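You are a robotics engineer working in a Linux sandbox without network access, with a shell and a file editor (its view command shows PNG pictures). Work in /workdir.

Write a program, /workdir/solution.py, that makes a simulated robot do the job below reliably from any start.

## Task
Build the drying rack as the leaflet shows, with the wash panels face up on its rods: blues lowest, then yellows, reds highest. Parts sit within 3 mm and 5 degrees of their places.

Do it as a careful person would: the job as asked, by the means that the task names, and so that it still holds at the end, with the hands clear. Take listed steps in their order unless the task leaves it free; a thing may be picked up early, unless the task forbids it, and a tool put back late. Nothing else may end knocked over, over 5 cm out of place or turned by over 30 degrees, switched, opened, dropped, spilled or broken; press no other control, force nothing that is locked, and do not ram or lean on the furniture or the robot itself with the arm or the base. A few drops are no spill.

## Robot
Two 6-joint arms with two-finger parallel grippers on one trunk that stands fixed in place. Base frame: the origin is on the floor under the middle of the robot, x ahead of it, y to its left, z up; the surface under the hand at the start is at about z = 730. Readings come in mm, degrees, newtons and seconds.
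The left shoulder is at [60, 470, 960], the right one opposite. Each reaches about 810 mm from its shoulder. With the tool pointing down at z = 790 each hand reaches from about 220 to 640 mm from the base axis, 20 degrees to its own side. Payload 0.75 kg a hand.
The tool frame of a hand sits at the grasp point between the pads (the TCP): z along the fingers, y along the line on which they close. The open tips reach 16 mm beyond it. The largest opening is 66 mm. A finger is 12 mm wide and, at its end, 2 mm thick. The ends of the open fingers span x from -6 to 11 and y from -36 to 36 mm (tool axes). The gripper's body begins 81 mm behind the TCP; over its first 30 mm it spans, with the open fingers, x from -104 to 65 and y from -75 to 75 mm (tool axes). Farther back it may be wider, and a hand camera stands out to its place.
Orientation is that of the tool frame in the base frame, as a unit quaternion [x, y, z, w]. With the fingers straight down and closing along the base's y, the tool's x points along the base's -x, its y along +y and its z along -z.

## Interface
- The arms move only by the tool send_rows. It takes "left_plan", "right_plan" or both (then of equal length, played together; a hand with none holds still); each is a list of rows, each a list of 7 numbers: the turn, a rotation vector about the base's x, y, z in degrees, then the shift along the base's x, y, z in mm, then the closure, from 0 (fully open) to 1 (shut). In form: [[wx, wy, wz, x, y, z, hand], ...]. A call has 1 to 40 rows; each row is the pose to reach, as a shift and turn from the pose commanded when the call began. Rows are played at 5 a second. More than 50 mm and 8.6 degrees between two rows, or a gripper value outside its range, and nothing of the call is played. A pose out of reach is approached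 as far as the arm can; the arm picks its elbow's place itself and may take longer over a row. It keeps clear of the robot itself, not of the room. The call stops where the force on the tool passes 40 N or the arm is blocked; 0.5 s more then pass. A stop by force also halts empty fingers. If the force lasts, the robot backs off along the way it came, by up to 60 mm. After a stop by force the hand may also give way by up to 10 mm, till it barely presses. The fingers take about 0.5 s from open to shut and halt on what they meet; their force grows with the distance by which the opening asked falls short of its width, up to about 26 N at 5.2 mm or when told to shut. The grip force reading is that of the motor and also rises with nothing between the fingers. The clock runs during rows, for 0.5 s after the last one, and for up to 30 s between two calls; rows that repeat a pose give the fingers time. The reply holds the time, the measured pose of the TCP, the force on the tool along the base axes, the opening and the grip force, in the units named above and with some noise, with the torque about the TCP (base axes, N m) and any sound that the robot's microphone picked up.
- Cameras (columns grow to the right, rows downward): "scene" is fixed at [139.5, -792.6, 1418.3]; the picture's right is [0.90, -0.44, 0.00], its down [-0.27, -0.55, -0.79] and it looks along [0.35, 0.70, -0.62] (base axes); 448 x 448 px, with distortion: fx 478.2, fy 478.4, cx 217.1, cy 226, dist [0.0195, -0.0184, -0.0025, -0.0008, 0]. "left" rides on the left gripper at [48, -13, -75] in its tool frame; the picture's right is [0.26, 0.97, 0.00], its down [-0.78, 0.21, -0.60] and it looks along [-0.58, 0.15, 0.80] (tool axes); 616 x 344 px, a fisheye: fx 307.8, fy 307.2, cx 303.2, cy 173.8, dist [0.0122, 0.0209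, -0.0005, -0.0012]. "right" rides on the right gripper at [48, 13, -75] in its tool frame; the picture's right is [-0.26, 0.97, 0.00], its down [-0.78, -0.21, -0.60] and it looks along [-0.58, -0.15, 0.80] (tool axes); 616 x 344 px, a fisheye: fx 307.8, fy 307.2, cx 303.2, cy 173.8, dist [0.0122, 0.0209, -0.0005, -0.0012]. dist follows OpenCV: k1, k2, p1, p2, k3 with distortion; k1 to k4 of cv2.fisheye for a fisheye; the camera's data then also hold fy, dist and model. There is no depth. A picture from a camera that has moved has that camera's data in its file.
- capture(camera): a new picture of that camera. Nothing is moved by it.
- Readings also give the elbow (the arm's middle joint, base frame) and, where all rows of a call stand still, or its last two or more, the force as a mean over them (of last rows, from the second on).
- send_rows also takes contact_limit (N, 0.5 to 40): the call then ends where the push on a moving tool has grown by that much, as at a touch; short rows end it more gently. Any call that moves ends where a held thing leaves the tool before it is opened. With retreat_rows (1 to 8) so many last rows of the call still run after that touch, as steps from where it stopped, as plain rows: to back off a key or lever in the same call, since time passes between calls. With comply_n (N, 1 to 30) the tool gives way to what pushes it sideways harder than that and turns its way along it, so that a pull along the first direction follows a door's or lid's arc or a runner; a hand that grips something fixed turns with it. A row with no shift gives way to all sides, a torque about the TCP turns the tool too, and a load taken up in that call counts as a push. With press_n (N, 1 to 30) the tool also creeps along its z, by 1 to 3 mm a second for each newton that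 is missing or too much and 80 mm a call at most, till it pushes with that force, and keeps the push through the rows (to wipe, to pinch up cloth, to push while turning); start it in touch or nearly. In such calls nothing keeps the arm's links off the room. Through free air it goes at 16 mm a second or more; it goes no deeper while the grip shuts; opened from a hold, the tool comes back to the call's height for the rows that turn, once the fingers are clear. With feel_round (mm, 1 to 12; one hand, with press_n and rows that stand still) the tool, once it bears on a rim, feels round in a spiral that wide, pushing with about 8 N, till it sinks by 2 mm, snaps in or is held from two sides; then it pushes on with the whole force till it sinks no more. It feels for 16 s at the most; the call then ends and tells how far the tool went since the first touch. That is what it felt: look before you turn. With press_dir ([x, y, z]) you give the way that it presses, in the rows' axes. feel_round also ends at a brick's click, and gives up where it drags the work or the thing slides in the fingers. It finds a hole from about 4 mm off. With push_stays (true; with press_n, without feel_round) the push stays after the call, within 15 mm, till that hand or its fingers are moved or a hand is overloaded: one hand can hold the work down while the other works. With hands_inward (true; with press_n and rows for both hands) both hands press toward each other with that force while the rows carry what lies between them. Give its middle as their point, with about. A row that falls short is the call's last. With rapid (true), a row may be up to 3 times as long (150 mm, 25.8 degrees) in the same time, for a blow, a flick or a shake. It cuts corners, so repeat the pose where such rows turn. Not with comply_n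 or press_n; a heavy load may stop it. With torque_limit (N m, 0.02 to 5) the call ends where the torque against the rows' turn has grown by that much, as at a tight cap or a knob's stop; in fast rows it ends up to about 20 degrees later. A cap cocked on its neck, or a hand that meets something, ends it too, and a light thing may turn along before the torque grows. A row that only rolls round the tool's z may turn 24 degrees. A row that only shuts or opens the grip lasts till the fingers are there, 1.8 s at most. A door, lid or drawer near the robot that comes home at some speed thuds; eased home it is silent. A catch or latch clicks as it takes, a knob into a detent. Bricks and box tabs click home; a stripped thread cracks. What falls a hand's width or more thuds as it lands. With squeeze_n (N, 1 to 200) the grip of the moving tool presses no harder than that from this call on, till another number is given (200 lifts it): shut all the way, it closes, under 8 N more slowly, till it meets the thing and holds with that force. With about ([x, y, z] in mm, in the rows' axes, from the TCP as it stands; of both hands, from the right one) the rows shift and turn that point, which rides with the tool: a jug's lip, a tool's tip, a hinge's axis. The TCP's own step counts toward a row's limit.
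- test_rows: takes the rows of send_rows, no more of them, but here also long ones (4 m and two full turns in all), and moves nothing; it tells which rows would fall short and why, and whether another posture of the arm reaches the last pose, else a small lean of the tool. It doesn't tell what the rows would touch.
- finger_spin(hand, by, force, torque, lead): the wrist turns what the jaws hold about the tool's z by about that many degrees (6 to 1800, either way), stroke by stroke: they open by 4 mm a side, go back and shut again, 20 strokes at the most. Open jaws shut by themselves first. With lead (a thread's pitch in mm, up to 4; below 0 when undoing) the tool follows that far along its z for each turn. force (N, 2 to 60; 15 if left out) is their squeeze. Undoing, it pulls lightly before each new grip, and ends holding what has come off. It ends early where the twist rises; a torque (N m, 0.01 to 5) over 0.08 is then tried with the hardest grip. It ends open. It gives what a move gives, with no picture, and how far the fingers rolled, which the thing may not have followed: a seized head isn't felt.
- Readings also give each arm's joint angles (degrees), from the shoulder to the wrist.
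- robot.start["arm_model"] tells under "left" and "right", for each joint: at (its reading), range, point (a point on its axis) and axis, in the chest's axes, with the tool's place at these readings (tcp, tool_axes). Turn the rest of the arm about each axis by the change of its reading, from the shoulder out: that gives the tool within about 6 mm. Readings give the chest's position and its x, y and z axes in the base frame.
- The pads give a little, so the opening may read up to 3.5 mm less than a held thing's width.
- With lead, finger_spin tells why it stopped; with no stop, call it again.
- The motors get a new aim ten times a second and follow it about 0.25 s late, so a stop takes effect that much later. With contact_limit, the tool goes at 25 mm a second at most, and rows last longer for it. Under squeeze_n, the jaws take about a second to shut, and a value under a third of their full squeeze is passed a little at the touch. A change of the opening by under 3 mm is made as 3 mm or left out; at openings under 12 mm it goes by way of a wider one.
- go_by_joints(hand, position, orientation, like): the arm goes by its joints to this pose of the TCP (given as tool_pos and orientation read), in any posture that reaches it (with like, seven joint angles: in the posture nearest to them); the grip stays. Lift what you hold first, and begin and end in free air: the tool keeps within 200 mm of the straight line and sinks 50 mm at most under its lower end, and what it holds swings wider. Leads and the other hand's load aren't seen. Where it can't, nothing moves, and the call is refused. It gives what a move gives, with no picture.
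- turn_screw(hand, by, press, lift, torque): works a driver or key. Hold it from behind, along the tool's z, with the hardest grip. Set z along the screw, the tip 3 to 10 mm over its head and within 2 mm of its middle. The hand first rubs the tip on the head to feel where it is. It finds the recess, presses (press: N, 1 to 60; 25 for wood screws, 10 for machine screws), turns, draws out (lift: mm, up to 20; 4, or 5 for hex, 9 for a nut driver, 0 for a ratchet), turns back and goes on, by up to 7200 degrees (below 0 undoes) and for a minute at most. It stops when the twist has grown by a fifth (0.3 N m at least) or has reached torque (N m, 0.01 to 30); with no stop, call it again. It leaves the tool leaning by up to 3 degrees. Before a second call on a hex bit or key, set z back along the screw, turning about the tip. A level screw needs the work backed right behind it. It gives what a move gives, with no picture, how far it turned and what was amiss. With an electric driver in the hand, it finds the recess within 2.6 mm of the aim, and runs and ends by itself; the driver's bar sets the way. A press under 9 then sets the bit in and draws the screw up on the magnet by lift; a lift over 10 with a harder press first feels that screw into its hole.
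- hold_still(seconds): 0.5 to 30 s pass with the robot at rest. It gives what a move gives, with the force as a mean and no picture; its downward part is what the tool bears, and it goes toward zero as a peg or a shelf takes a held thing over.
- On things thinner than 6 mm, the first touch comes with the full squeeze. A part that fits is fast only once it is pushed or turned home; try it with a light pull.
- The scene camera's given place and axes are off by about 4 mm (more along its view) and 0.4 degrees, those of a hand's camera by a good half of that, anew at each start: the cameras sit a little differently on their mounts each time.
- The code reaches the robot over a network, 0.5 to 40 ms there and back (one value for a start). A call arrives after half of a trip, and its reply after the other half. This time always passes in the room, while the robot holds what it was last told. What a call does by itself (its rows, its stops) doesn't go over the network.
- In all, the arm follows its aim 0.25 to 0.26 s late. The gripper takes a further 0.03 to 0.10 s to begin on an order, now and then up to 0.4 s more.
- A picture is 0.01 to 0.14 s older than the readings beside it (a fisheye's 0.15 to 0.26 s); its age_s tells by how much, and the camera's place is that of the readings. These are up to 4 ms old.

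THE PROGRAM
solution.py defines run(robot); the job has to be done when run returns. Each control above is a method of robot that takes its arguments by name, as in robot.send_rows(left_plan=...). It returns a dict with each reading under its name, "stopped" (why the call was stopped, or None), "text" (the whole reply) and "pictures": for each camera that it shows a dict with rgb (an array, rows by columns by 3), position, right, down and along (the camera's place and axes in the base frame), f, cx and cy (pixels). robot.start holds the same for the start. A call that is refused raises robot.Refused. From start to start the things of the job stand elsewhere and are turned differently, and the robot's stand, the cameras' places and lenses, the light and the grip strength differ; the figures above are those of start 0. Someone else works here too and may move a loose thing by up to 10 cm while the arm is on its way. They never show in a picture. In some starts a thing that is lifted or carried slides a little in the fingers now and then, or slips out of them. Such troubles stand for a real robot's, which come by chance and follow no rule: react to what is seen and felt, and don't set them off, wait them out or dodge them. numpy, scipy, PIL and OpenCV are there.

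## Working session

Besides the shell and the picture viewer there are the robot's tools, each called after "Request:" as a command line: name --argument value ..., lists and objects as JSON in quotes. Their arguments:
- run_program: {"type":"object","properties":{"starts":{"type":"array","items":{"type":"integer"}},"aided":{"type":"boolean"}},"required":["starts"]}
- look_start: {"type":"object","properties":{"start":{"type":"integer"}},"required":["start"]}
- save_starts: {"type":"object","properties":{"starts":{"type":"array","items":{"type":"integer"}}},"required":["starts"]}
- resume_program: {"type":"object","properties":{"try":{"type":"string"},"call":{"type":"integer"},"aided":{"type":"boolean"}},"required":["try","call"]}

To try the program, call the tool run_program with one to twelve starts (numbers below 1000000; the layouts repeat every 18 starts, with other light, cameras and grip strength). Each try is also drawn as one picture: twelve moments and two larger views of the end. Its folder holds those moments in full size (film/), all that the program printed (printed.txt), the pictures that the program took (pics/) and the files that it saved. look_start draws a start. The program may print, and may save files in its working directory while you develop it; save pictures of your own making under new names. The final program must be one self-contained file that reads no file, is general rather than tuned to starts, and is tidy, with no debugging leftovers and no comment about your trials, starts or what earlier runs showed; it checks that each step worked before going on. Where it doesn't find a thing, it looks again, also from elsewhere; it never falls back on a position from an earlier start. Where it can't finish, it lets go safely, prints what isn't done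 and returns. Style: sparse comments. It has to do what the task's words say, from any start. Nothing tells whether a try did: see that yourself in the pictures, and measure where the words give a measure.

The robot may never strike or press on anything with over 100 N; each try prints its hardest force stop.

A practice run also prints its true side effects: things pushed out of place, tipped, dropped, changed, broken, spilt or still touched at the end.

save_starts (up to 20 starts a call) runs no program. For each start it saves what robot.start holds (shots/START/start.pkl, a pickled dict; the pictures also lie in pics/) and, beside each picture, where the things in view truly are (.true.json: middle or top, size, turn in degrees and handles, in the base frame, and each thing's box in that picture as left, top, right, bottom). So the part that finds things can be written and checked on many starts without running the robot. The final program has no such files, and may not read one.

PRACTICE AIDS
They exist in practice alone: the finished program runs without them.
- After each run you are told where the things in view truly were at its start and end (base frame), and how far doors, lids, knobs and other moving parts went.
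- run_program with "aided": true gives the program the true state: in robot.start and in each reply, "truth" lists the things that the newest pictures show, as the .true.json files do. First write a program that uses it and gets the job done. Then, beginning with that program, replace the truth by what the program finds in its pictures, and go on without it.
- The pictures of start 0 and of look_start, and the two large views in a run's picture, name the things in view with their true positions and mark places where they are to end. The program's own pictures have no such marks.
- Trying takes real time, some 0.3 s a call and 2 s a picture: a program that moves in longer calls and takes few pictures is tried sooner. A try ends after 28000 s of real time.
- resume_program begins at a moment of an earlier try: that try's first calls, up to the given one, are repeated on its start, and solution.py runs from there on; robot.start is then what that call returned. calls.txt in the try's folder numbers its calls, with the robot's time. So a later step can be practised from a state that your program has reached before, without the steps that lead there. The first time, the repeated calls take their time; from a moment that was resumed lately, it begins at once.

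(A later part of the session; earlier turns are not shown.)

```bash
cd /workdir && cat s/a_geo.py s/c_shapes.py s/d_view.py
```

```text
"""Builds the drying rack: looks the table over, then moves one part at a time and checks it."""
import functools
import itertools

import cv2
import numpy as np
from scipy import fft
from scipy.optimize import linear_sum_assignment, linprog
from scipy.spatial.transform import Rotation

X, Y, Z = np.eye(3)
DOWN = np.diag([-1.0, 1.0, -1.0])
TABLE_Z = 730.0
norm = np.linalg.norm


# ---------------------------------------------------------------- geometry (mm, degrees)

def rot(vec):
    return Rotation.from_rotvec(vec, degrees=True).as_matrix()


def rotvec(R):
    return Rotation.from_matrix(R).as_rotvec(degrees=True)


def pose(p=(0, 0, 0), R=np.eye(3)):
    T = np.eye(4)
    T[:3, :3], T[:3, 3] = R, p
    return T


def inv(T):
    return pose(-T[:3, :3].T @ T[:3, 3], T[:3, :3].T)


def apply(T, P):
    return np.asarray(P, float) @ np.swapaxes(T[..., :3, :3], -1, -2) + T[..., None, :3, 3]


def unit(v):
    return v / np.maximum(norm(v, axis=-1, keepdims=True), 1e-9)


def angle(a, b):
    return np.degrees(np.arccos(np.clip((unit(a) * unit(b)).sum(-1), -1, 1)))


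def shifted(T, d):
    T = T.copy()
    T[..., :3, 3] += d
    return T


def nudged(T, d):
    """T shifted by d[:3] and turned about its own origin by d[3:], in the outer axes."""
    return pose(T[:3, 3] + d[:3], rot(d[3:]) @ T[:3, :3])


def raised(T, height):
    return shifted(T, Z * height)


def gap(A, B):
    """The nudge that takes B to A."""
    return np.r_[A[:3, 3] - B[:3, 3], rotvec(A[:3, :3] @ B[:3, :3].T)]


def grid(*axes):
    return np.stack(np.meshgrid(*axes, indexing='ij'), -1).reshape(-1, len(axes)).astype(float)


def span(low, high, step):
    return np.linspace(low, high, int(np.ceil(abs(high - low) / step)) + 1)


def wrapped(degrees):
    return (degrees + 180) % 360 - 180


def hand_pose(p, yaw=0, tilt=0, lean=0):
    return pose(p, rot(Z * yaw) @ rot(X * lean) @ rot(-Y * tilt) @ DOWN)


# ---------------------------------------------------------------- shapes: long along x, origin at the bottom (a rod: on its axis)

class Shape:
    """Boxes for hiding and collisions; edge samples (point, tangent, two face normals) for the pictures."""

    def __init__(self, name, boxes, edges=(), rounds=(), pegs=(), step=4.0, tone=0, slop=0.0, contrast=1.0):
        self.name, self.tone, self.slop, self.contrast = name, tone, slop, np.array(contrast)
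        self.rounds = list(rounds) + list(pegs)
        self.body = np.array(boxes, float)
        self.boxes = np.array(list(boxes) + [(p - [r, r, 0], q + [r, r, 1.5]) for p, q, r in pegs], float)
        self.low, self.high = self.body[:, 0].min(0), self.body[:, 1].max(0)
        self.middle, self.radius = (self.low + self.high) / 2, norm(self.high - self.low) / 2 + 6
        self.step = step
        self.samples = np.array([(point, unit(q - p), n1, n2) for p, q, n1, n2 in edges
                                 for point in along(p, q, step)]).reshape(-1, 4, 3)
        point, tangent, n1, n2 = self.samples.transpose(1, 0, 2)
        self.top = np.stack([point, tangent, n1 + n2 - Z])[:, point[:, 2] > self.high[2] - 0.01]
        self.corners = np.array([grid(*box.T) for box in self.boxes])

    def skin(self):
        return np.vstack([box_points(*box, 9) for box in self.boxes])

    def outline(self, eye):
        """Points, tangents and outward directions (zero at creases) of the edges that face the eye."""
        point, tangent, n1, n2 = self.samples.transpose(1, 0, 2)
        front1, front2 = ((eye - point) * n1).sum(1) > 0, ((eye - point) * n2).sum(1) > 0
        found = [np.stack([point, tangent, (n1 + n2) * (front1 != front2)[:, None]], 1)[front1 | front2]]
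        for p, q, r in self.rounds:
            axis = unit(q - p)
            view = eye - p - axis * ((eye - p) @ axis)
            sine = min(r / (norm(view) + 1e-6), 0.99)
            points = along(p, q, self.step)
            for side in (-1, 1):
                out = unit(view) * sine + side * np.cross(axis, unit(view)) * np.sqrt(1 - sine ** 2)
                found.append(np.stack(np.broadcast_arrays(points + r * out, axis, out), 1))
        return np.vstack(found).transpose(1, 0, 2)


def along(p, q, step):
    n = max(1, round(norm(q - p) / step))
    return p + (q - p) * ((np.arange(n) + 0.8) / (n + 0.6))[:, None]


def box_points(low, high, step):
    points = grid(*[span(a, b, step) for a, b in zip(low, high)])
    return points[((points == low) | (points == high)).any(1)]


def prism_edges(profile, half):
    """Edges of an anticlockwise x-z profile drawn out along y."""
    corners = np.insert(np.array(profile, float), 1, 0, axis=1)
    ends = np.roll(corners, -1, 0)
    normals = unit(np.cross(Y, ends - corners))
    edges = [(p + side * half * Y, q + side * half * Y, n, side * Y)
             for p, q, n in zip(corners, ends, normals) for side in (-1, 1)]
    return edges + [(p - half * Y, p + half * Y, n, m) for p, n, m in zip(corners, normals, np.roll(normals, 1, 0))]


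def ring_edges(centre, axis, radius, count):
    spoke = unit(np.cross(axis, Y))
    corners = [centre + radius * rot(axis * a) @ spoke for a in np.linspace(0, 360, count + 1)]
    return [(p, q, axis, unit(p + q - 2 * centre)) for p, q in zip(corners, corners[1:])]


def block(name, x, y, z, feet=0, marks=(), **more):
    edges = prism_edges([(-x, feet), (x, feet), (x, z), (-x, z)], y)
    return Shape(name, [((-x, -y, 0), (x, y, z))], edges + list(marks), **more)


def peg(x, y, z):
    return np.array([x, y, z]), np.array([x, y, z + PEG_HEIGHT - 1.5]), 4.0


def side_shape():
    top, floor, inner, outer = SIDE_HEIGHT, SIDE_HEIGHT - NOTCH_DEPTH, NOTCH_X - 5.5, NOTCH_X + 5.5
    right = [(65, 0), (65, top), (outer, top), (outer, floor), (inner, floor), (inner, top)]
    boxes = [((-65, -8, 0), (65, 8, floor))]
    boxes += [((a, -8, floor - 1), (b, 8, top)) for a, b in ((-65, -outer), (-inner, inner), (outer, 65))]
    return Shape('side', boxes, prism_edges(right + [(-x, z) for x, z in right[::-1]], 8),
                 pegs=[peg(x, 0, top) for x in (-PEG_X, PEG_X)])


def rod_shape():
    ends = [X * x for x in (-106, 106)]
    rims = ring_edges(ends[0], -X, 4.7, 24) + ring_edges(ends[1], X, 4.7, 24)
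    return Shape('rod', [((-106, -4.3, -4.3), (106, 4.3, 4.3))], rims, rounds=[(*ends, 4.4)], slop=0.9, contrast=(0.75, 0.62))


def panel_shape():
    paint = np.insert([(-54.5, -22.4), (45.5, -22.4), (45.5, 22.4), (-54.5, 22.4)], 2, PANEL_HEIGHT, axis=1)
    return block('panel', 58, 26, PANEL_HEIGHT, marks=[(p, q, Z, Z) for p, q in zip(paint, np.roll(paint, -1, 0))])


def toward_margin(points):
    """For points on the edges of a panel's face: the way to its white margin."""
    on_rim = (np.abs(points[:, :2]) > PANEL.high[:2] - 0.1).any(1)
    return points * [1, 1, 0] * (np.where(on_rim, -1, 1) * (points[:, 2] > PANEL_HEIGHT - 0.1))[:, None]


MAT_HEIGHT, BASE_HEIGHT, SIDE_HEIGHT, CAP_HEIGHT, PANEL_HEIGHT, PEG_HEIGHT = 12.0, 17.5, 36.0, 18.0, 3.0, 10.0
PEG_X, NOTCH_X, NOTCH_DEPTH, ROD_RADIUS, STACK_Y, PANEL_Y = 52.0, 28.0, 11.0, 5.0, 90.0, 36.0
MAT_Z = TABLE_Z + MAT_HEIGHT
MAT = block('mat', 164, 429, MAT_HEIGHT, step=10, tone=-1)
BASE = block('base', 70, 110, BASE_HEIGHT, feet=2, step=5, tone=1,
             pegs=[peg(x, y, BASE_HEIGHT) for x in (-PEG_X, PEG_X) for y in (-STACK_Y, STACK_Y)])
SIDE, ROD, PANEL, CAP = side_shape(), rod_shape(), panel_shape(), block('cap', 65, 8, CAP_HEIGHT)
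LEAFLET_WIDTH, LEAFLET_LEAN = 420, 22.0
LEAFLET = Shape('leaflet', [((np.tan(np.radians(LEAFLET_LEAN)) * z - 12, -LEAFLET_WIDTH / 2 - 15, 0), (240, LEAFLET_WIDTH / 2 + 15, z))
                            for z in range(20, 300, 20)])
BODY = Shape('body', [((0, -700, 0), (183, 700, 841))])
# What rods and panels first lie on, and how high it holds them.
STANDS = {ROD: (Shape('cradles', [((x - 7, -11, -11), (x + 7, 11, 0)) for x in (-80, 80)]), 6.5),
          PANEL: (Shape('bars', [((x - 5, -28, -10), (x + 5, 28, 0)) for x in (-38, 38)]), 10.0)}

# Cross-sections of a finger: z, x from, x to, and y from, y to beyond half the opening.
FINGER = np.array([(16.5, -2.5, 8.5, 0, 2), (-30, -19, 19, 3, 22.5), (-45, -25, 24, 4, 27.5),
                   (-58, -29, 30, 4.5, 30.5), (-76, -29, 29, 4.5, 32)])


def finger_points(opening, step, grow=0.0):
    """Points round each cross-section: finger, section, point, xyz."""
    z = span(FINGER[0, 0], FINGER[-1, 0], step)
    x0, x1, y0, y1 = [np.interp(-z, -FINGER[:, 0], FINGER[:, k])[:, None] + grow * (-1) ** k for k in range(1, 5)]
    u, v = np.array([p for p in grid(span(0, 1, 0.2), span(0, 1, 0.34)) if 0 in p or 1 in p]).T
    points = np.stack(np.broadcast_arrays(x0 + u * (x1 - x0), opening / 2 + y0 + v * (y1 - y0), z[:, None] + grow), -1)
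    return np.stack([points, points * [1, -1, 1]])


@functools.lru_cache(None)
def hand_points(opening):
    fingers = finger_points(opening, 8).reshape(-1, 3)
    fingers = fingers[np.unique(np.round(fingers / [7, 5, 1]), axis=0, return_index=True)[1]]
    tips = grid([-2.5, 3, 8.5], np.outer([-1, 1], [opening / 2, opening / 2 + 2]).ravel(), [TIP[2]])
    return np.vstack([tips, fingers, HAND_SKIN])


TIP, LENS, SIGHT = np.array([(3, 0, 16.5), (48, -13, -75), (-0.58, 0, 0.81)])
HAND = np.array([((-30, -76, -110), (30, 76, -72)), ((40, -25, -93), (66, 25, -69)),
                 ((-112, -22, -150), (-40, 22, -89)), ((-45, -45, -230), (45, 45, -110))], float)
HAND_SKIN = np.vstack([box_points(*box, step) for box, step in zip(HAND, (15, 13, 20, 30))])
# ---------------------------------------------------------------- pictures

# Doubt about a pose, along and about x, y and z.
LEVEL, RESTING, IN_NOTCH = (3, 3, 0.05, 0.05, 0.05, 3), (2, 2, 0.4, 0.3, 0.3, 1.5), (0.2, 2, 0.1, 0.05, 0.05, 0.1)
FREE, HELD = (4, 4, 3, 3, 3, 3), (3, 0.3, 3, 0.5, 3, 0.5)


class Thing:
    """Something on the table, on the base or in a hand, whose pose the pictures refine."""

    def __init__(self, shape, T, doubt=LEVEL):
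        self.shape, self.local, self.doubt = shape, T, doubt
        self.offset = np.zeros(6)
        self.holder = self.colour = None
        self.since, self.tries, self.leeway = 0, 0, 2.7

    @property
    def T(self):
        return self.holder.T @ self.local if self.holder else self.local

    @property
    def middle(self):
        return apply(self.T, self.shape.middle)[0]

    def set(self, T, holder=None):
        self.local, self.holder, self.offset = inv(holder.T) @ T if holder else T, holder, np.zeros(6)

    def nudge(self, d):
        self.local = nudged(self.local, d)


class View:
    """One picture of a hand camera, with the arm's posture."""

    def __init__(self, arm, picture, number):
        self.arm, self.q, self.number = arm, arm.q, number
        self.f, self.c = np.array([picture['f'], picture['fy']]), np.array([picture['cx'], picture['cy']])
        self.dist = picture['dist']
        axes = rot(rotvec(np.stack([picture['right'], picture['down'], picture['along']], 1)))
        self.mount = inv(arm.chain.forward(self.q)) @ pose(picture['position'], axes)
        self.slack, self.offset, self.doubt = np.zeros(6), np.zeros(6), np.repeat([0.4, 0.12], 3)
        image = cv2.GaussianBlur(picture['rgb'].astype(np.float32), (0, 0), 0.8)
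        self.image = (image * 256).astype(np.uint16)
        self.size = np.array(image.shape[1::-1])
        self.clear = np.ones(image.shape[:2], np.uint8)
        lens = inv(self.mount @ arm.mount_error())
        for finger in finger_points(arm.opening, 3, grow=arm.blur):
            for piece in np.concatenate([finger[1:], finger[:-1]], 1):
                seen = apply(lens, piece)
                if seen[:, 2].max() > 0:
                    cv2.fillConvexPoly(self.clear, cv2.convexHull(self.project(seen).astype(np.int32)), 0)

    def nudge(self, d):
        self.slack = self.slack + d

    def tool(self):
        return nudged(self.arm.calibrated(self.q), self.slack)

    def camera(self):
        return self.tool() @ self.mount @ self.arm.mount_error()

    def project(self, P):
        r = np.hypot(P[..., 0], P[..., 1]) + 1e-9
        a = np.arctan2(r, P[..., 2])
        b, k = np.minimum(a * a, 2.5), self.dist
        return P[..., :2] * (a * (1 + b * (k[0] + b * (k[1] + b * (k[2] + b * k[3])))) / r)[..., None] * self.f + self.c

    def pixel(self, uv):
        u = np.clip(uv + 0.5, 0, self.size - 1).astype(np.intp)
        return u[..., 1], u[..., 0]

    def shows(self, uv):
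        return ((uv > 2) & (uv < self.size - 3)).all(-1) & (self.clear[self.pixel(uv)] > 0)

    def sample(self, uv):
        uv = uv.astype(np.float32)
        return cv2.remap(self.image, uv, None, cv2.INTER_LINEAR, borderMode=cv2.BORDER_REPLICATE).astype(np.float32) / 256

    def match(self, uv, normal, reach, tone, greed):
        """Distance along each normal to the likeliest edge (NaN for none); a tone asks for a light or dark inside."""
        step = max(0.5, reach / 10)
        s = np.arange(-reach - 2 * step, reach + 2.01 * step, step)
        line = uv[:, None] + normal[:, None] * s[:, None]
        profile = sum(self.sample(line + k * normal[:, None, ::-1] * [1, -1]) for k in (-1.5, 0, 1.5)) / 3
        change = profile[:, 2:] - profile[:, :-2]
        slope = norm(change, axis=2) * (tone[:, None] * change.sum(2) <= 0)
        before, here, after = slope[:, :-2], slope[:, 1:-1], slope[:, 2:]
        peak = (here >= before) & (here > after) & (here > 2 + 0.02 * profile[:, 2:-2].max(2))
        peak &= self.shows(line[:, 2:-2])
        score = peak * here ** greed * np.exp(-(s[2:-2] / reach) ** 2)
        best = np.arange(len(uv)), score.argmax(1)
        bend = np.minimum(before[best] - 2 * here[best] + after[best], -1e-6)
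        distance = s[2:-2][best[1]] + step * (before[best] - after[best]) / (2 * bend)
        return np.where(score[best] > 0, distance, np.nan)


class Edges:
    """The edges of a thing that a view should show."""

    def __init__(self, view, thing, others, top_only=False):
        self.view, self.thing = view, thing
        camera, T = view.camera(), placed(thing, view)
        eye, lens = camera[:3, 3], inv(camera)
        point, tangent, out = thing.shape.top if top_only else thing.shape.outline(apply(inv(T), eye)[0])
        point, tangent, out = apply(T, point), tangent @ T[:3, :3].T, out @ T[:3, :3].T
        keep = view.shows(view.project(apply(lens, point)))
        blockers = {thing, *others} if thing.shape is SIDE else {*others} - {thing}
        keep[keep] = ~hidden(view, eye, point[keep], blockers)
        self.point, seen = point[keep], apply(lens, point[keep])
        self.uv = view.project(seen)
        self.flow = np.stack([view.project(seen + 0.1 * axis) - self.uv for axis in camera[:3, :3]], 2) * 10
        self.normal = unit(np.einsum('nij,nj->ni', self.flow, tangent[keep]))[:, ::-1] * [1, -1]
        self.pull = np.einsum('ni,nij->nj', self.normal, self.flow)
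        # Close to the lens, distances count in larger units than pixels.
        scale = np.where((self.pull * out[keep]).sum(1) < 0, -1, 1) * np.maximum(norm(self.pull, axis=1) / 2.8, 1)
        self.normal, self.pull = self.normal * scale[:, None], self.pull / scale[:, None]
        self.lengthwise = np.abs(tangent[keep] @ T[:3, 0]) > 0.9
        self.slop = thing.shape.slop * norm(self.pull, axis=1) * self.lengthwise
        self.tone, self.greed = np.full(len(self), thing.shape.tone * top_only), 1.0 if top_only else 0.5
        if thing.shape is PANEL:
            self.tone = -np.sign((self.pull * (toward_margin(apply(inv(T), self.point)) @ T[:3, :3].T)).sum(1))

    def __len__(self):
        return len(self.point)

    def match(self, reach):
        return self.view.match(self.uv, self.normal, reach + self.slop.mean(), self.tone, self.greed)

    def hits(self):
        return np.abs(self.match(2.5)) < 1.1 + self.slop if len(self) else np.zeros(0, bool)

    def jacobian(self, origin):
        """Pixels along the normals for a nudge of the thing about the origin."""
        return np.c_[self.pull, np.radians(np.cross(self.point - origin, self.pull))]


def placed(thing, view):
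    return view.tool() @ thing.local if thing.holder is view.arm else thing.T


def hidden(view, eye, points, things):
    covered = np.zeros(len(points), bool)
    rays = points - eye
    length = (rays * rays).sum(1)
    for thing in things:
        if thing.since > view.number:
            continue
        T = placed(thing, view)
        middle = T[:3, :3] @ thing.shape.middle + T[:3, 3] - eye
        share = np.clip(rays @ middle / length, 0, 1)
        near = np.flatnonzero(norm(rays * share[:, None] - middle, axis=1) < thing.shape.radius)
        if len(near):
            inset = np.array([1, -1])[:, None] * (0.2 if thing.shape is not MAT else 1.5)
            cuts = (thing.shape.body + inset - (eye - T[:3, 3]) @ T[:3, :3]) / (rays[near] @ T[:3, :3] + 1e-9)[:, None, None]
            enter, leave = cuts.min(2).max(2), cuts.max(2).min(2)
            covered[near] |= ((enter < leave) & (enter < 1) & (leave > 0)).any(1)
    return covered


def in_sight(view, thing):
    camera = view.camera()
    middle = apply(inv(camera) @ placed(thing, view), thing.shape.middle)[0]
    distance = norm(middle)
    return (thing.since <= view.number and distance < 330 + thing.shape.radius
            and (distance < thing.shape.radius or angle(middle, Z) < 66 + np.degrees(np.arcsin(thing.shape.radius / distance))))


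def adjust(unknowns, views, things, others, reaches):
    """Fits the unknowns (arms, views, things) to the things' edges in the views, with a narrowing reach in pixels."""
    pairs = [(view, thing) for view in views for thing in things if in_sight(view, thing)]
    prior = np.diag(np.concatenate([u.doubt for u in unknowns]) ** -2.0)
    ends = np.cumsum([len(u.offset) for u in unknowns])
    slot = {u: np.arange(end - len(u.offset), end) for u, end in zip(unknowns, ends)}
    for reach in reaches:
        information, push = prior.copy(), -prior @ np.concatenate([u.offset for u in unknowns])
        for view, thing in pairs:
            edges = Edges(view, thing, others, top_only=reach > 6 and thing.shape.tone != 0)
            blocks = [(slot[u], J) for u, J in sensitivities(edges) if u in slot] if len(edges) > 5 else []
            if not blocks:
                continue
            distance = edges.match(reach)
            good, scale = np.isfinite(distance), max(0.6, reach / 4) + edges.slop
            group = edges.lengthwise[good].astype(int)
            weight = 1 / (scale ** 2 + distance ** 2)[good] / (1 + np.bincount(group, minlength=2)[group] / 20)
            index, J = np.concatenate([b[0] for b in blocks]), np.hstack([b[1][good] for b in blocks])
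            information[np.ix_(index, index)] += (J.T * weight) @ J
            push[index] += (J.T * weight) @ distance[good]
        step = np.linalg.solve(information, push)
        for u in unknowns:
            u.nudge(step[slot[u]])
            u.offset = u.offset + step[slot[u]]


def sensitivities(edges):
    view, thing, arm = edges.view, edges.thing, edges.view.arm
    tool, camera = view.tool(), view.camera()
    own = edges.jacobian(placed(thing, view)[:3, 3])
    if thing.holder is arm:
        return [(thing, own @ np.kron(np.eye(2), tool[:3, :3]))]
    hand = -edges.jacobian(tool[:3, 3])
    joints = hand @ arm.chain.jacobian(view.q + arm.error[:6], tool[:3, 3] - arm.error[6:9])
    mount = -edges.jacobian(camera[:3, 3]) @ np.kron(np.eye(2), camera[:3, :3])
    blocks = [(view, hand), (arm, np.c_[joints, hand[:, :3], mount])]
    if thing.holder:
        below = thing.holder.T
        return blocks + [(thing, own @ np.kron(np.eye(2), below[:3, :3])), (thing.holder, edges.jacobian(below[:3, 3]))]
    return blocks + [(thing, own)]


def support(thing, views, others):
    """The shares of a thing's lengthwise and crosswise edges that the views bear out, and how many they show."""
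    hits, counts = np.zeros(2), np.zeros(2)
    for edges in (Edges(view, thing, others) for view in views if in_sight(view, thing)):
        hit = edges.hits()
        hits += hit[edges.lengthwise].sum(), hit[~edges.lengthwise].sum()
        counts += edges.lengthwise.sum(), (~edges.lengthwise).sum()
    return (hits / thing.shape.contrast + 1) / (counts + 2), counts


def evidence(thing, views, others):
    """How much of the pictures speaks for a pose; edges that fall on each other count once."""
    total = 0
    for edges in (Edges(view, thing, others) for view in views if in_sight(view, thing)):
        cells, hit = (edges.uv // 5) @ [1, 1000], edges.hits()
        total += len(set(cells[hit])) - 0.5 * len(set(cells[~hit]))
    return total
```

```bash
cd /workdir && cat s/b_kin.py s/e_find.py s/f_arm.py
```

```text
class Chain:
    """Kinematics of one arm, elbow up."""

    def __init__(self, model, chest):
        used = [j for j, axis in enumerate(model['axis']) if np.any(axis)]
        shoulder, elbow, wrist = np.array(model['point'])[used][[1, 2, 4]]
        self.range = np.array(model['range'])[used]
        self.shoulder = shoulder + chest
        self.upper, self.fore, self.hand = norm(elbow - shoulder), norm(wrist - elbow), norm(model['tcp'] - wrist)
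        self.crook = model['at'][used[2]] - angle(elbow - shoulder, wrist - elbow)
        self.reach = self.upper + self.fore

    def links(self, q):
        turn, up, fore, roll, bend, spin = rot(
            [Z * q[0], Y * (q[1] + self.crook), Y * (q[1] + q[2]), Z * q[3], Y * q[4], Z * q[5]])
        fore = turn @ fore
        R = fore @ roll @ bend @ spin
        elbow = self.shoulder + self.upper * (turn @ up)[:, 2]
        wrist = elbow + self.fore * fore[:, 2]
        axes = [Z, turn[:, 1], turn[:, 1], fore[:, 2], fore @ roll[:, 1], R[:, 2]]
        points = [self.shoulder, self.shoulder, elbow, wrist, wrist, wrist]
        return pose(wrist + self.hand * R[:, 2], R), np.array(axes), np.array(points)

    def forward(self, q):
        return self.links(q)[0]

    def jacobian(self, q, at):
        _, axes, points = self.links(q)
        return np.c_[np.radians(np.cross(axes, at - points)), axes].T

    def wrist(self, T):
        return T[..., :3, 3] - self.hand * T[..., :3, 2] - self.shoulder

    def solve(self, T):
        """Joint angles for one pose or many; beyond reach, those of the stretched arm."""
        w, a, b = self.wrist(T), self.upper, self.fore
        d = np.clip(norm(w, axis=-1), 50, self.reach - 0.01)
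        turn = np.arctan2(w[..., 1], w[..., 0])
        slope = np.arctan2(np.hypot(w[..., 0], w[..., 1]), w[..., 2])
        up = slope - np.arccos((a * a + d * d - b * b) / (2 * a * d)) - np.radians(self.crook)
        fore = slope + np.arccos((b * b + d * d - a * a) / (2 * b * d))
        F = Rotation.from_euler('ZY', np.c_[turn.ravel(), fore.ravel()]).as_matrix().reshape(*d.shape, 3, 3)
        R = np.swapaxes(F, -1, -2) @ T[..., :3, :3]
        return np.degrees(np.stack([turn, up, fore - up, np.arctan2(R[..., 1, 2], R[..., 0, 2]),
                                    np.arccos(np.clip(R[..., 2, 2], -1, 1)),
                                    np.arctan2(R[..., 2, 1], -R[..., 2, 0])], -1))


# ---------------------------------------------------------------- finding things

AREA = np.array([(150.0, -660.0), (860.0, 740.0)])
UPRIGHT, LYING = np.eye(3), rot(X * 90)
# How a top looks from above: weight of its edges, then brightness + j saturation inside and around it.
LOOKS = {BASE: (0.2, 1 - 2j, -1 - 2j), MAT: (1, -1j, 1j), PANEL: (1, 0.5 + 0.25j, -0.4),
         SIDE: (1, 0.3 + 0.3j, -0.3), CAP: (1, -0.3 + 0.6j, 0), ROD: (1, 0.6 - 0.6j, -0.6)}


def line_map(image):
    """Thin lines as complex numbers of their doubled direction, about equally strong whatever their contrast."""
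    doubled = -((cv2.Sobel(image, cv2.CV_32F, 1, 0) - 1j * cv2.Sobel(image, cv2.CV_32F, 0, 1)) ** 2).sum(2)
    strength = np.sqrt(np.abs(doubled)) / (30 + image.max(2))
    ridge = np.maximum(strength - cv2.GaussianBlur(strength, (0, 0), 1.5), 0)
    lines = doubled / (np.abs(doubled) + 1e-6) * ridge ** 2 / (ridge ** 2 + 0.15 ** 2)
    return cv2.GaussianBlur(lines.real, (0, 0), 0.8) + 1j * cv2.GaussianBlur(lines.imag, (0, 0), 0.8)


def overlay(views, plane, xs, ys, known):
    """Lines and colours of all views, laid over each other on a plane, without the known things."""
    total = np.zeros((3, len(xs), len(ys)), np.complex64)
    for view in views:
        camera = view.camera()
        *foot, drop = apply(inv(plane), camera[:3, 3])[0]
        i, j = (slice(*np.searchsorted(axis, at + max(1.6 * drop, 300) * np.array([-1, 1]))) for axis, at in zip((xs, ys), foot))
        points = apply(plane, np.stack(np.broadcast_arrays(xs[i, None], ys[j], 0), -1))
        if min(points.shape) < 3 or drop < 30:
            continue
        seen = apply(inv(camera), points)
        uv = view.project(seen)
        shown = view.shows(uv)
        shown[shown] = ~hidden(view, camera[:3, 3], points[shown] * 1.05 - camera[:3, 3] * 0.05, known)
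        weight = cv2.erode(shown.astype(np.float32), None) * drop ** 2 * 4e4 / (seen * seen).sum(-1) ** 2
        patch = view.sample(uv)
        bright = patch.max(2) + 1
        colour = bright / 255 - 0.5 + 1j * (0.7 - patch.min(2) / bright)
        total[:, i, j] += weight * np.stack([line_map(patch), colour, np.ones_like(colour)])
    return total[:2] / (total[2].real + 0.08)


def pattern(shape, R, top, cell):
    """Points and weights of the top of a shape that rests turned by R."""
    point, tangent, out = (a @ R.T for a in shape.outline(R.T @ (Z * 1e5 + [1, 1, 0])))
    keep = (np.abs(point[:, 2] - top) < 1) & (np.abs(tangent[:, 2]) < 0.1)
    point, tangent, out = point[keep, :2], tangent[keep] @ [1, 1j, 0], unit(out[keep, :2])
    rim = out.any(1)
    edge, inner, outer = LOOKS[shape]
    inset = {BASE: 20, PANEL: 8}.get(shape, 2 * cell)
    bands = np.vstack([point[rim] - inset * out[rim], point[rim] + inset * out[rim]])
    return ((point @ [1, 1j], -edge * tangent ** 2 / len(point)),
            (bands @ [1, 1j], np.repeat([inner, outer], rim.sum()) / rim.sum()))


def proposals(shape, R, floor, views, count, area=AREA, cell=5.0, known=()):
    """The likeliest level poses of a shape turned by R and resting at that height, best first, with their scores."""
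    heights = shape.body.reshape(-1, 3) @ R[2] if shape is not ROD else np.array([-ROD_RADIUS, 0])
    maps = overlay(views, pose(Z * (floor + np.ptp(heights))), *(np.arange(*ends, cell) for ends in area.T), known)
    size = [fft.next_fast_len(n + 30) for n in maps.shape[1:]]
    spectra, patterns = fft.fft2(maps, size), pattern(shape, R, heights.max(), cell)
    best, best_yaw = np.full(size, -9, np.float32), np.zeros(size, np.float32)
    whole = 180 if R is UPRIGHT and shape is not PANEL else 360
    for yaw in np.arange(-90, whole - 90, min(3, 100 * cell / shape.radius)):
        turn, kernels = np.exp(1j * np.radians(yaw)), np.zeros_like(spectra)
        for kernel, (points, weights), factor in zip(kernels, patterns, (turn ** 2, 1)):
            cells = np.round(points * turn / cell)
            np.add.at(kernel, (cells.real.astype(int) % size[0], cells.imag.astype(int) % size[1]), weights * factor)
        score = fft.ifft2((spectra * fft.fft2(kernels).conj()).sum(0)).real
        best_yaw[score > best] = yaw
        best = np.maximum(best, score)
    peaks = np.argwhere(best == cv2.dilate(best, np.ones((9, 9))))
    peaks = peaks[np.argsort(-best[tuple(peaks.T)])[:count]]
    return [(best[i, j], pose((*area[0] + [i * cell, j * cell], floor - heights.min()), rot(Z * best_yaw[i, j]) @ R))
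            for i, j in peaks]


def fit(thing, starts, doubt, views, others, reaches=(6, 4, 3, 2)):
    """Fits a thing from each of the starts (in its holder's frame) and keeps the best, the first at a tie."""
    results = []
    for start in starts:
        thing.local, thing.offset, thing.doubt = start, np.zeros(6), doubt
        adjust([thing], views, [thing], others, reaches)
        score = evidence(thing, views, others) if len(starts) > 1 else 0
        results.append((score + (0.1 * abs(score) + 2) * (not results), thing.local))
    thing.local, thing.offset = max(results, key=lambda result: result[0])[1], np.zeros(6)
    return support(thing, views, others)[0]


def tilts(T, shape):
    """Starts for a thing that may lean on something."""
    centre = pose(shape.middle)
    return [raised(T @ centre @ pose(R=rot([roll, pitch, 0])) @ inv(centre), dz)
            for roll, pitch, dz in [(0, 0, 0), (0, 0, 6), (0, 0, -6), (13, 0, 0), (-13, 0, 0), (0, 6, 0), (0, -6, 0)]]


def paint_hue(panel, views, others):
    """The hue of a panel's wash, from its least bleached pictures."""
    points, colours = apply(panel.T, grid(span(-45, 35, 10), span(-15, 15, 10), [PANEL_HEIGHT])), []
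    for view in views:
        if in_sight(view, panel):
            camera = view.camera()
            uv = view.project(apply(inv(camera), points))
            colours += list(view.sample(uv[None])[0][view.shows(uv) & ~hidden(view, camera[:3, 3], points, others)])
    colours = np.array(sorted(colours, key=sum) or [np.zeros(3)])
    return cv2.cvtColor(colours[:len(colours) // 2 + 1].mean(0, dtype=np.float32)[None, None], cv2.COLOR_RGB2HSV)[0, 0, 0]


# ---------------------------------------------------------------- the arms

WIDE = 66.0
LAG = np.array([0.25, 0.55, 0.45, 0.15, 0.2, 0.15])
SWING = np.array([1.0, 2.5, 2.0, 1.2, 1.2, 1.2])
PRESS_LEAD = 8.0


class Halted(Exception):
    """A move was stopped before its end."""

    def __init__(self, arm, reason):
        super().__init__(reason)
        self.arm = arm


class Arm:
    """One arm. All poses are true ones: the readings as corrected by the pictures."""

    def __init__(self, robot, name, side):
        self.robot, self.name, self.side = robot, name, side
        self.chain = Chain(robot.start['arm_model'][name], robot.start['chest position'])
        # Errors of the six joints, of the shoulder's place and of the camera's mount.
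        self.error, self.offset = np.zeros(15), np.zeros(15)
        self.doubt = np.repeat([1, 2.5, 4, 2, 0.25], [3, 3, 2, 4, 3])
        self.slack, self.blur, self.asked = np.zeros(6), 3.0, WIDE
        self.load = None
        self.note(robot.start)
        self.restart()

    def note(self, reply):
        R = Rotation.from_quat(reply[self.name + '_orientation']).as_matrix()
        self.q = self.chain.solve(pose(reply[self.name + '_tool_pos'], R))
        self.opening = reply[self.name + '_opening']

    def nudge(self, d):
        self.error = self.error + d

    def calibrated(self, q):
        return shifted(self.chain.forward(q + self.error[:6]), self.error[6:9])

    def mount_error(self):
        return pose(self.error[9:12], rot(self.error[12:]))

    def pose_at(self, q):
        return nudged(self.calibrated(q), self.slack)

    @property
    def T(self):
        return self.pose_at(self.q)

    @property
    def meant(self):
        return self.pose_at(self.goal)

    def joints(self, T):
        T = shifted(T, -self.slack[:3] - self.error[6:9])
        T[..., :3, :3] = rot(-self.slack[3:]) @ T[..., :3, :3]
        return self.chain.solve(T) - self.error[:6]

    def strain(self, T):
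        """The cost of holding the tool at these poses; infinite out of reach."""
        q, stretch = self.joints(T), norm(self.chain.wrist(shifted(T, -self.error[6:9])), axis=-1)
        room = np.minimum(q - self.chain.range[:, 0], self.chain.range[:, 1] - q).min(-1)
        fine = (room > 3) & (stretch < self.chain.reach - 8) & (stretch > 230) & (q[..., 4] > 12)
        cost = (np.maximum(stretch - 540, 0) / 32) ** 2 + (angle(T[..., :3, 2], -Z) / 25) ** 2
        cost += (q[..., 3] / 90) ** 2 + (np.maximum(30 - q[..., 4], 0) / 14) ** 2 + np.abs(q[..., 5] / 130) ** 3
        return np.where(fine, cost, np.inf)

    def within_reach(self, T):
        wrist = self.chain.wrist(shifted(T, -self.error[6:9]))
        spare = np.sqrt((self.chain.reach - 10) ** 2 - wrist[2] ** 2) - norm(wrist[:2])
        return shifted(T, unit(wrist * [1, 1, 0]) * min(spare, 0))

    def line(self, A, B, step):
        d = gap(B, A)
        count = int(max(norm(d[:3]), 5 * norm(d[3:])) / step) + 1
        return [self.joints(nudged(A, d * (k + 1) / count)) for k in range(count)]

    def arc(self, a, b, step):
        coarse = [self.chain.forward(q) for q in np.linspace(a, b, 7)]
        d = np.array([gap(A, B) for A, B in zip(coarse, coarse[1:])])
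        length = 6 * max(norm(d[:, :3], axis=1).max(), 5 * norm(d[:, 3:], axis=1).max())
        return list(np.linspace(a, b, int(max(length, 4 * np.abs(b - a).max()) / step) + 2)[1:])

    def play(self, path, **options):
        """Goes through the joint targets, leading each joint by its friction."""
        aims, origin = [], self.aim
        for q in path:
            self.way = np.where(np.abs(q - self.goal) > 0.01, np.sign(q - self.goal), self.way)
            last, self.goal, self.aim = self.aim, q, self.chain.forward(q + LAG * self.way)
            step = gap(self.aim, last)
            count = int(max(norm(step[:3]) / 48, norm(step[3:]) / 8.3)) + 1
            aims += [nudged(last, step * (k + 1) / count) for k in range(count)]
        for start in range(0, len(aims), 40):
            rows = [[*np.roll(gap(aim, origin), 3).tolist(), 1 - self.asked / WIDE] for aim in aims[start:start + 40]]
            reply = self.robot.send_rows(**{self.name + '_plan': rows}, **options)
            self.note(reply)
            origin = aims[start + len(rows) - 1]
            if reply['stopped']:
                self.restart()
                raise Halted(self, reply['stopped'])

    def restart(self):
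        """Takes the command to be where the arm is."""
        self.goal, self.aim, self.way = self.q, self.chain.forward(self.q), np.zeros(6)

    def learn(self, share=1.0):
        """After a move through free air: leads the next ones by what this one missed, and returns that."""
        miss = gap(self.meant, self.T)
        self.aim = nudged(self.aim, -share * miss)
        if norm(miss) > 25:
            self.restart()
        return miss

    def slide(self, T, step):
        self.play(self.line(self.meant, T, step) + [self.joints(T)])

    def settle(self, T, tolerance):
        """Comes down to a pose with every joint sliding, again and again until they happen to stick close to it."""
        q = self.joints(T)
        travel = self.joints(raised(T, -15)) - q
        start = q - np.where(travel < -0.01, -1, 1) * np.maximum(np.abs(travel), SWING)
        start -= travel * max(0, 1 - (self.pose_at(start) - T)[2, 3] / 15)
        held_up = 0
        for attempt in range(10):
            self.play(self.arc(self.goal, start, 15) + list(np.linspace(start, q, 7)) + [q] * 2)
            miss = self.learn(1 / min(attempt + 1, 3))
            log('  settle', miss)  # dev
            held_up = held_up + 1 if miss[2] < -2.5 or norm(miss) > 10 else 0
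            if norm(miss * [1, 1, 0.35, 0.5, 0.5, 1]) < tolerance * (1 + attempt / 8) or held_up == 3:
                break

    def press(self, force):
        """Sinks until the tool bears with this force."""
        start = self.T
        self.play([self.goal] * 14, press_n=force, press_dir=[0, 0, -1])
        sunk = start[2, 3] - self.T[2, 3]
        self.goal = self.joints(raised(self.meant, -sunk))
        self.aim = raised(self.aim, -sunk - PRESS_LEAD)

    def grip(self, opening, rows):
        self.asked = float(np.clip(opening, 0, WIDE))
        self.play([self.goal] * rows)
```

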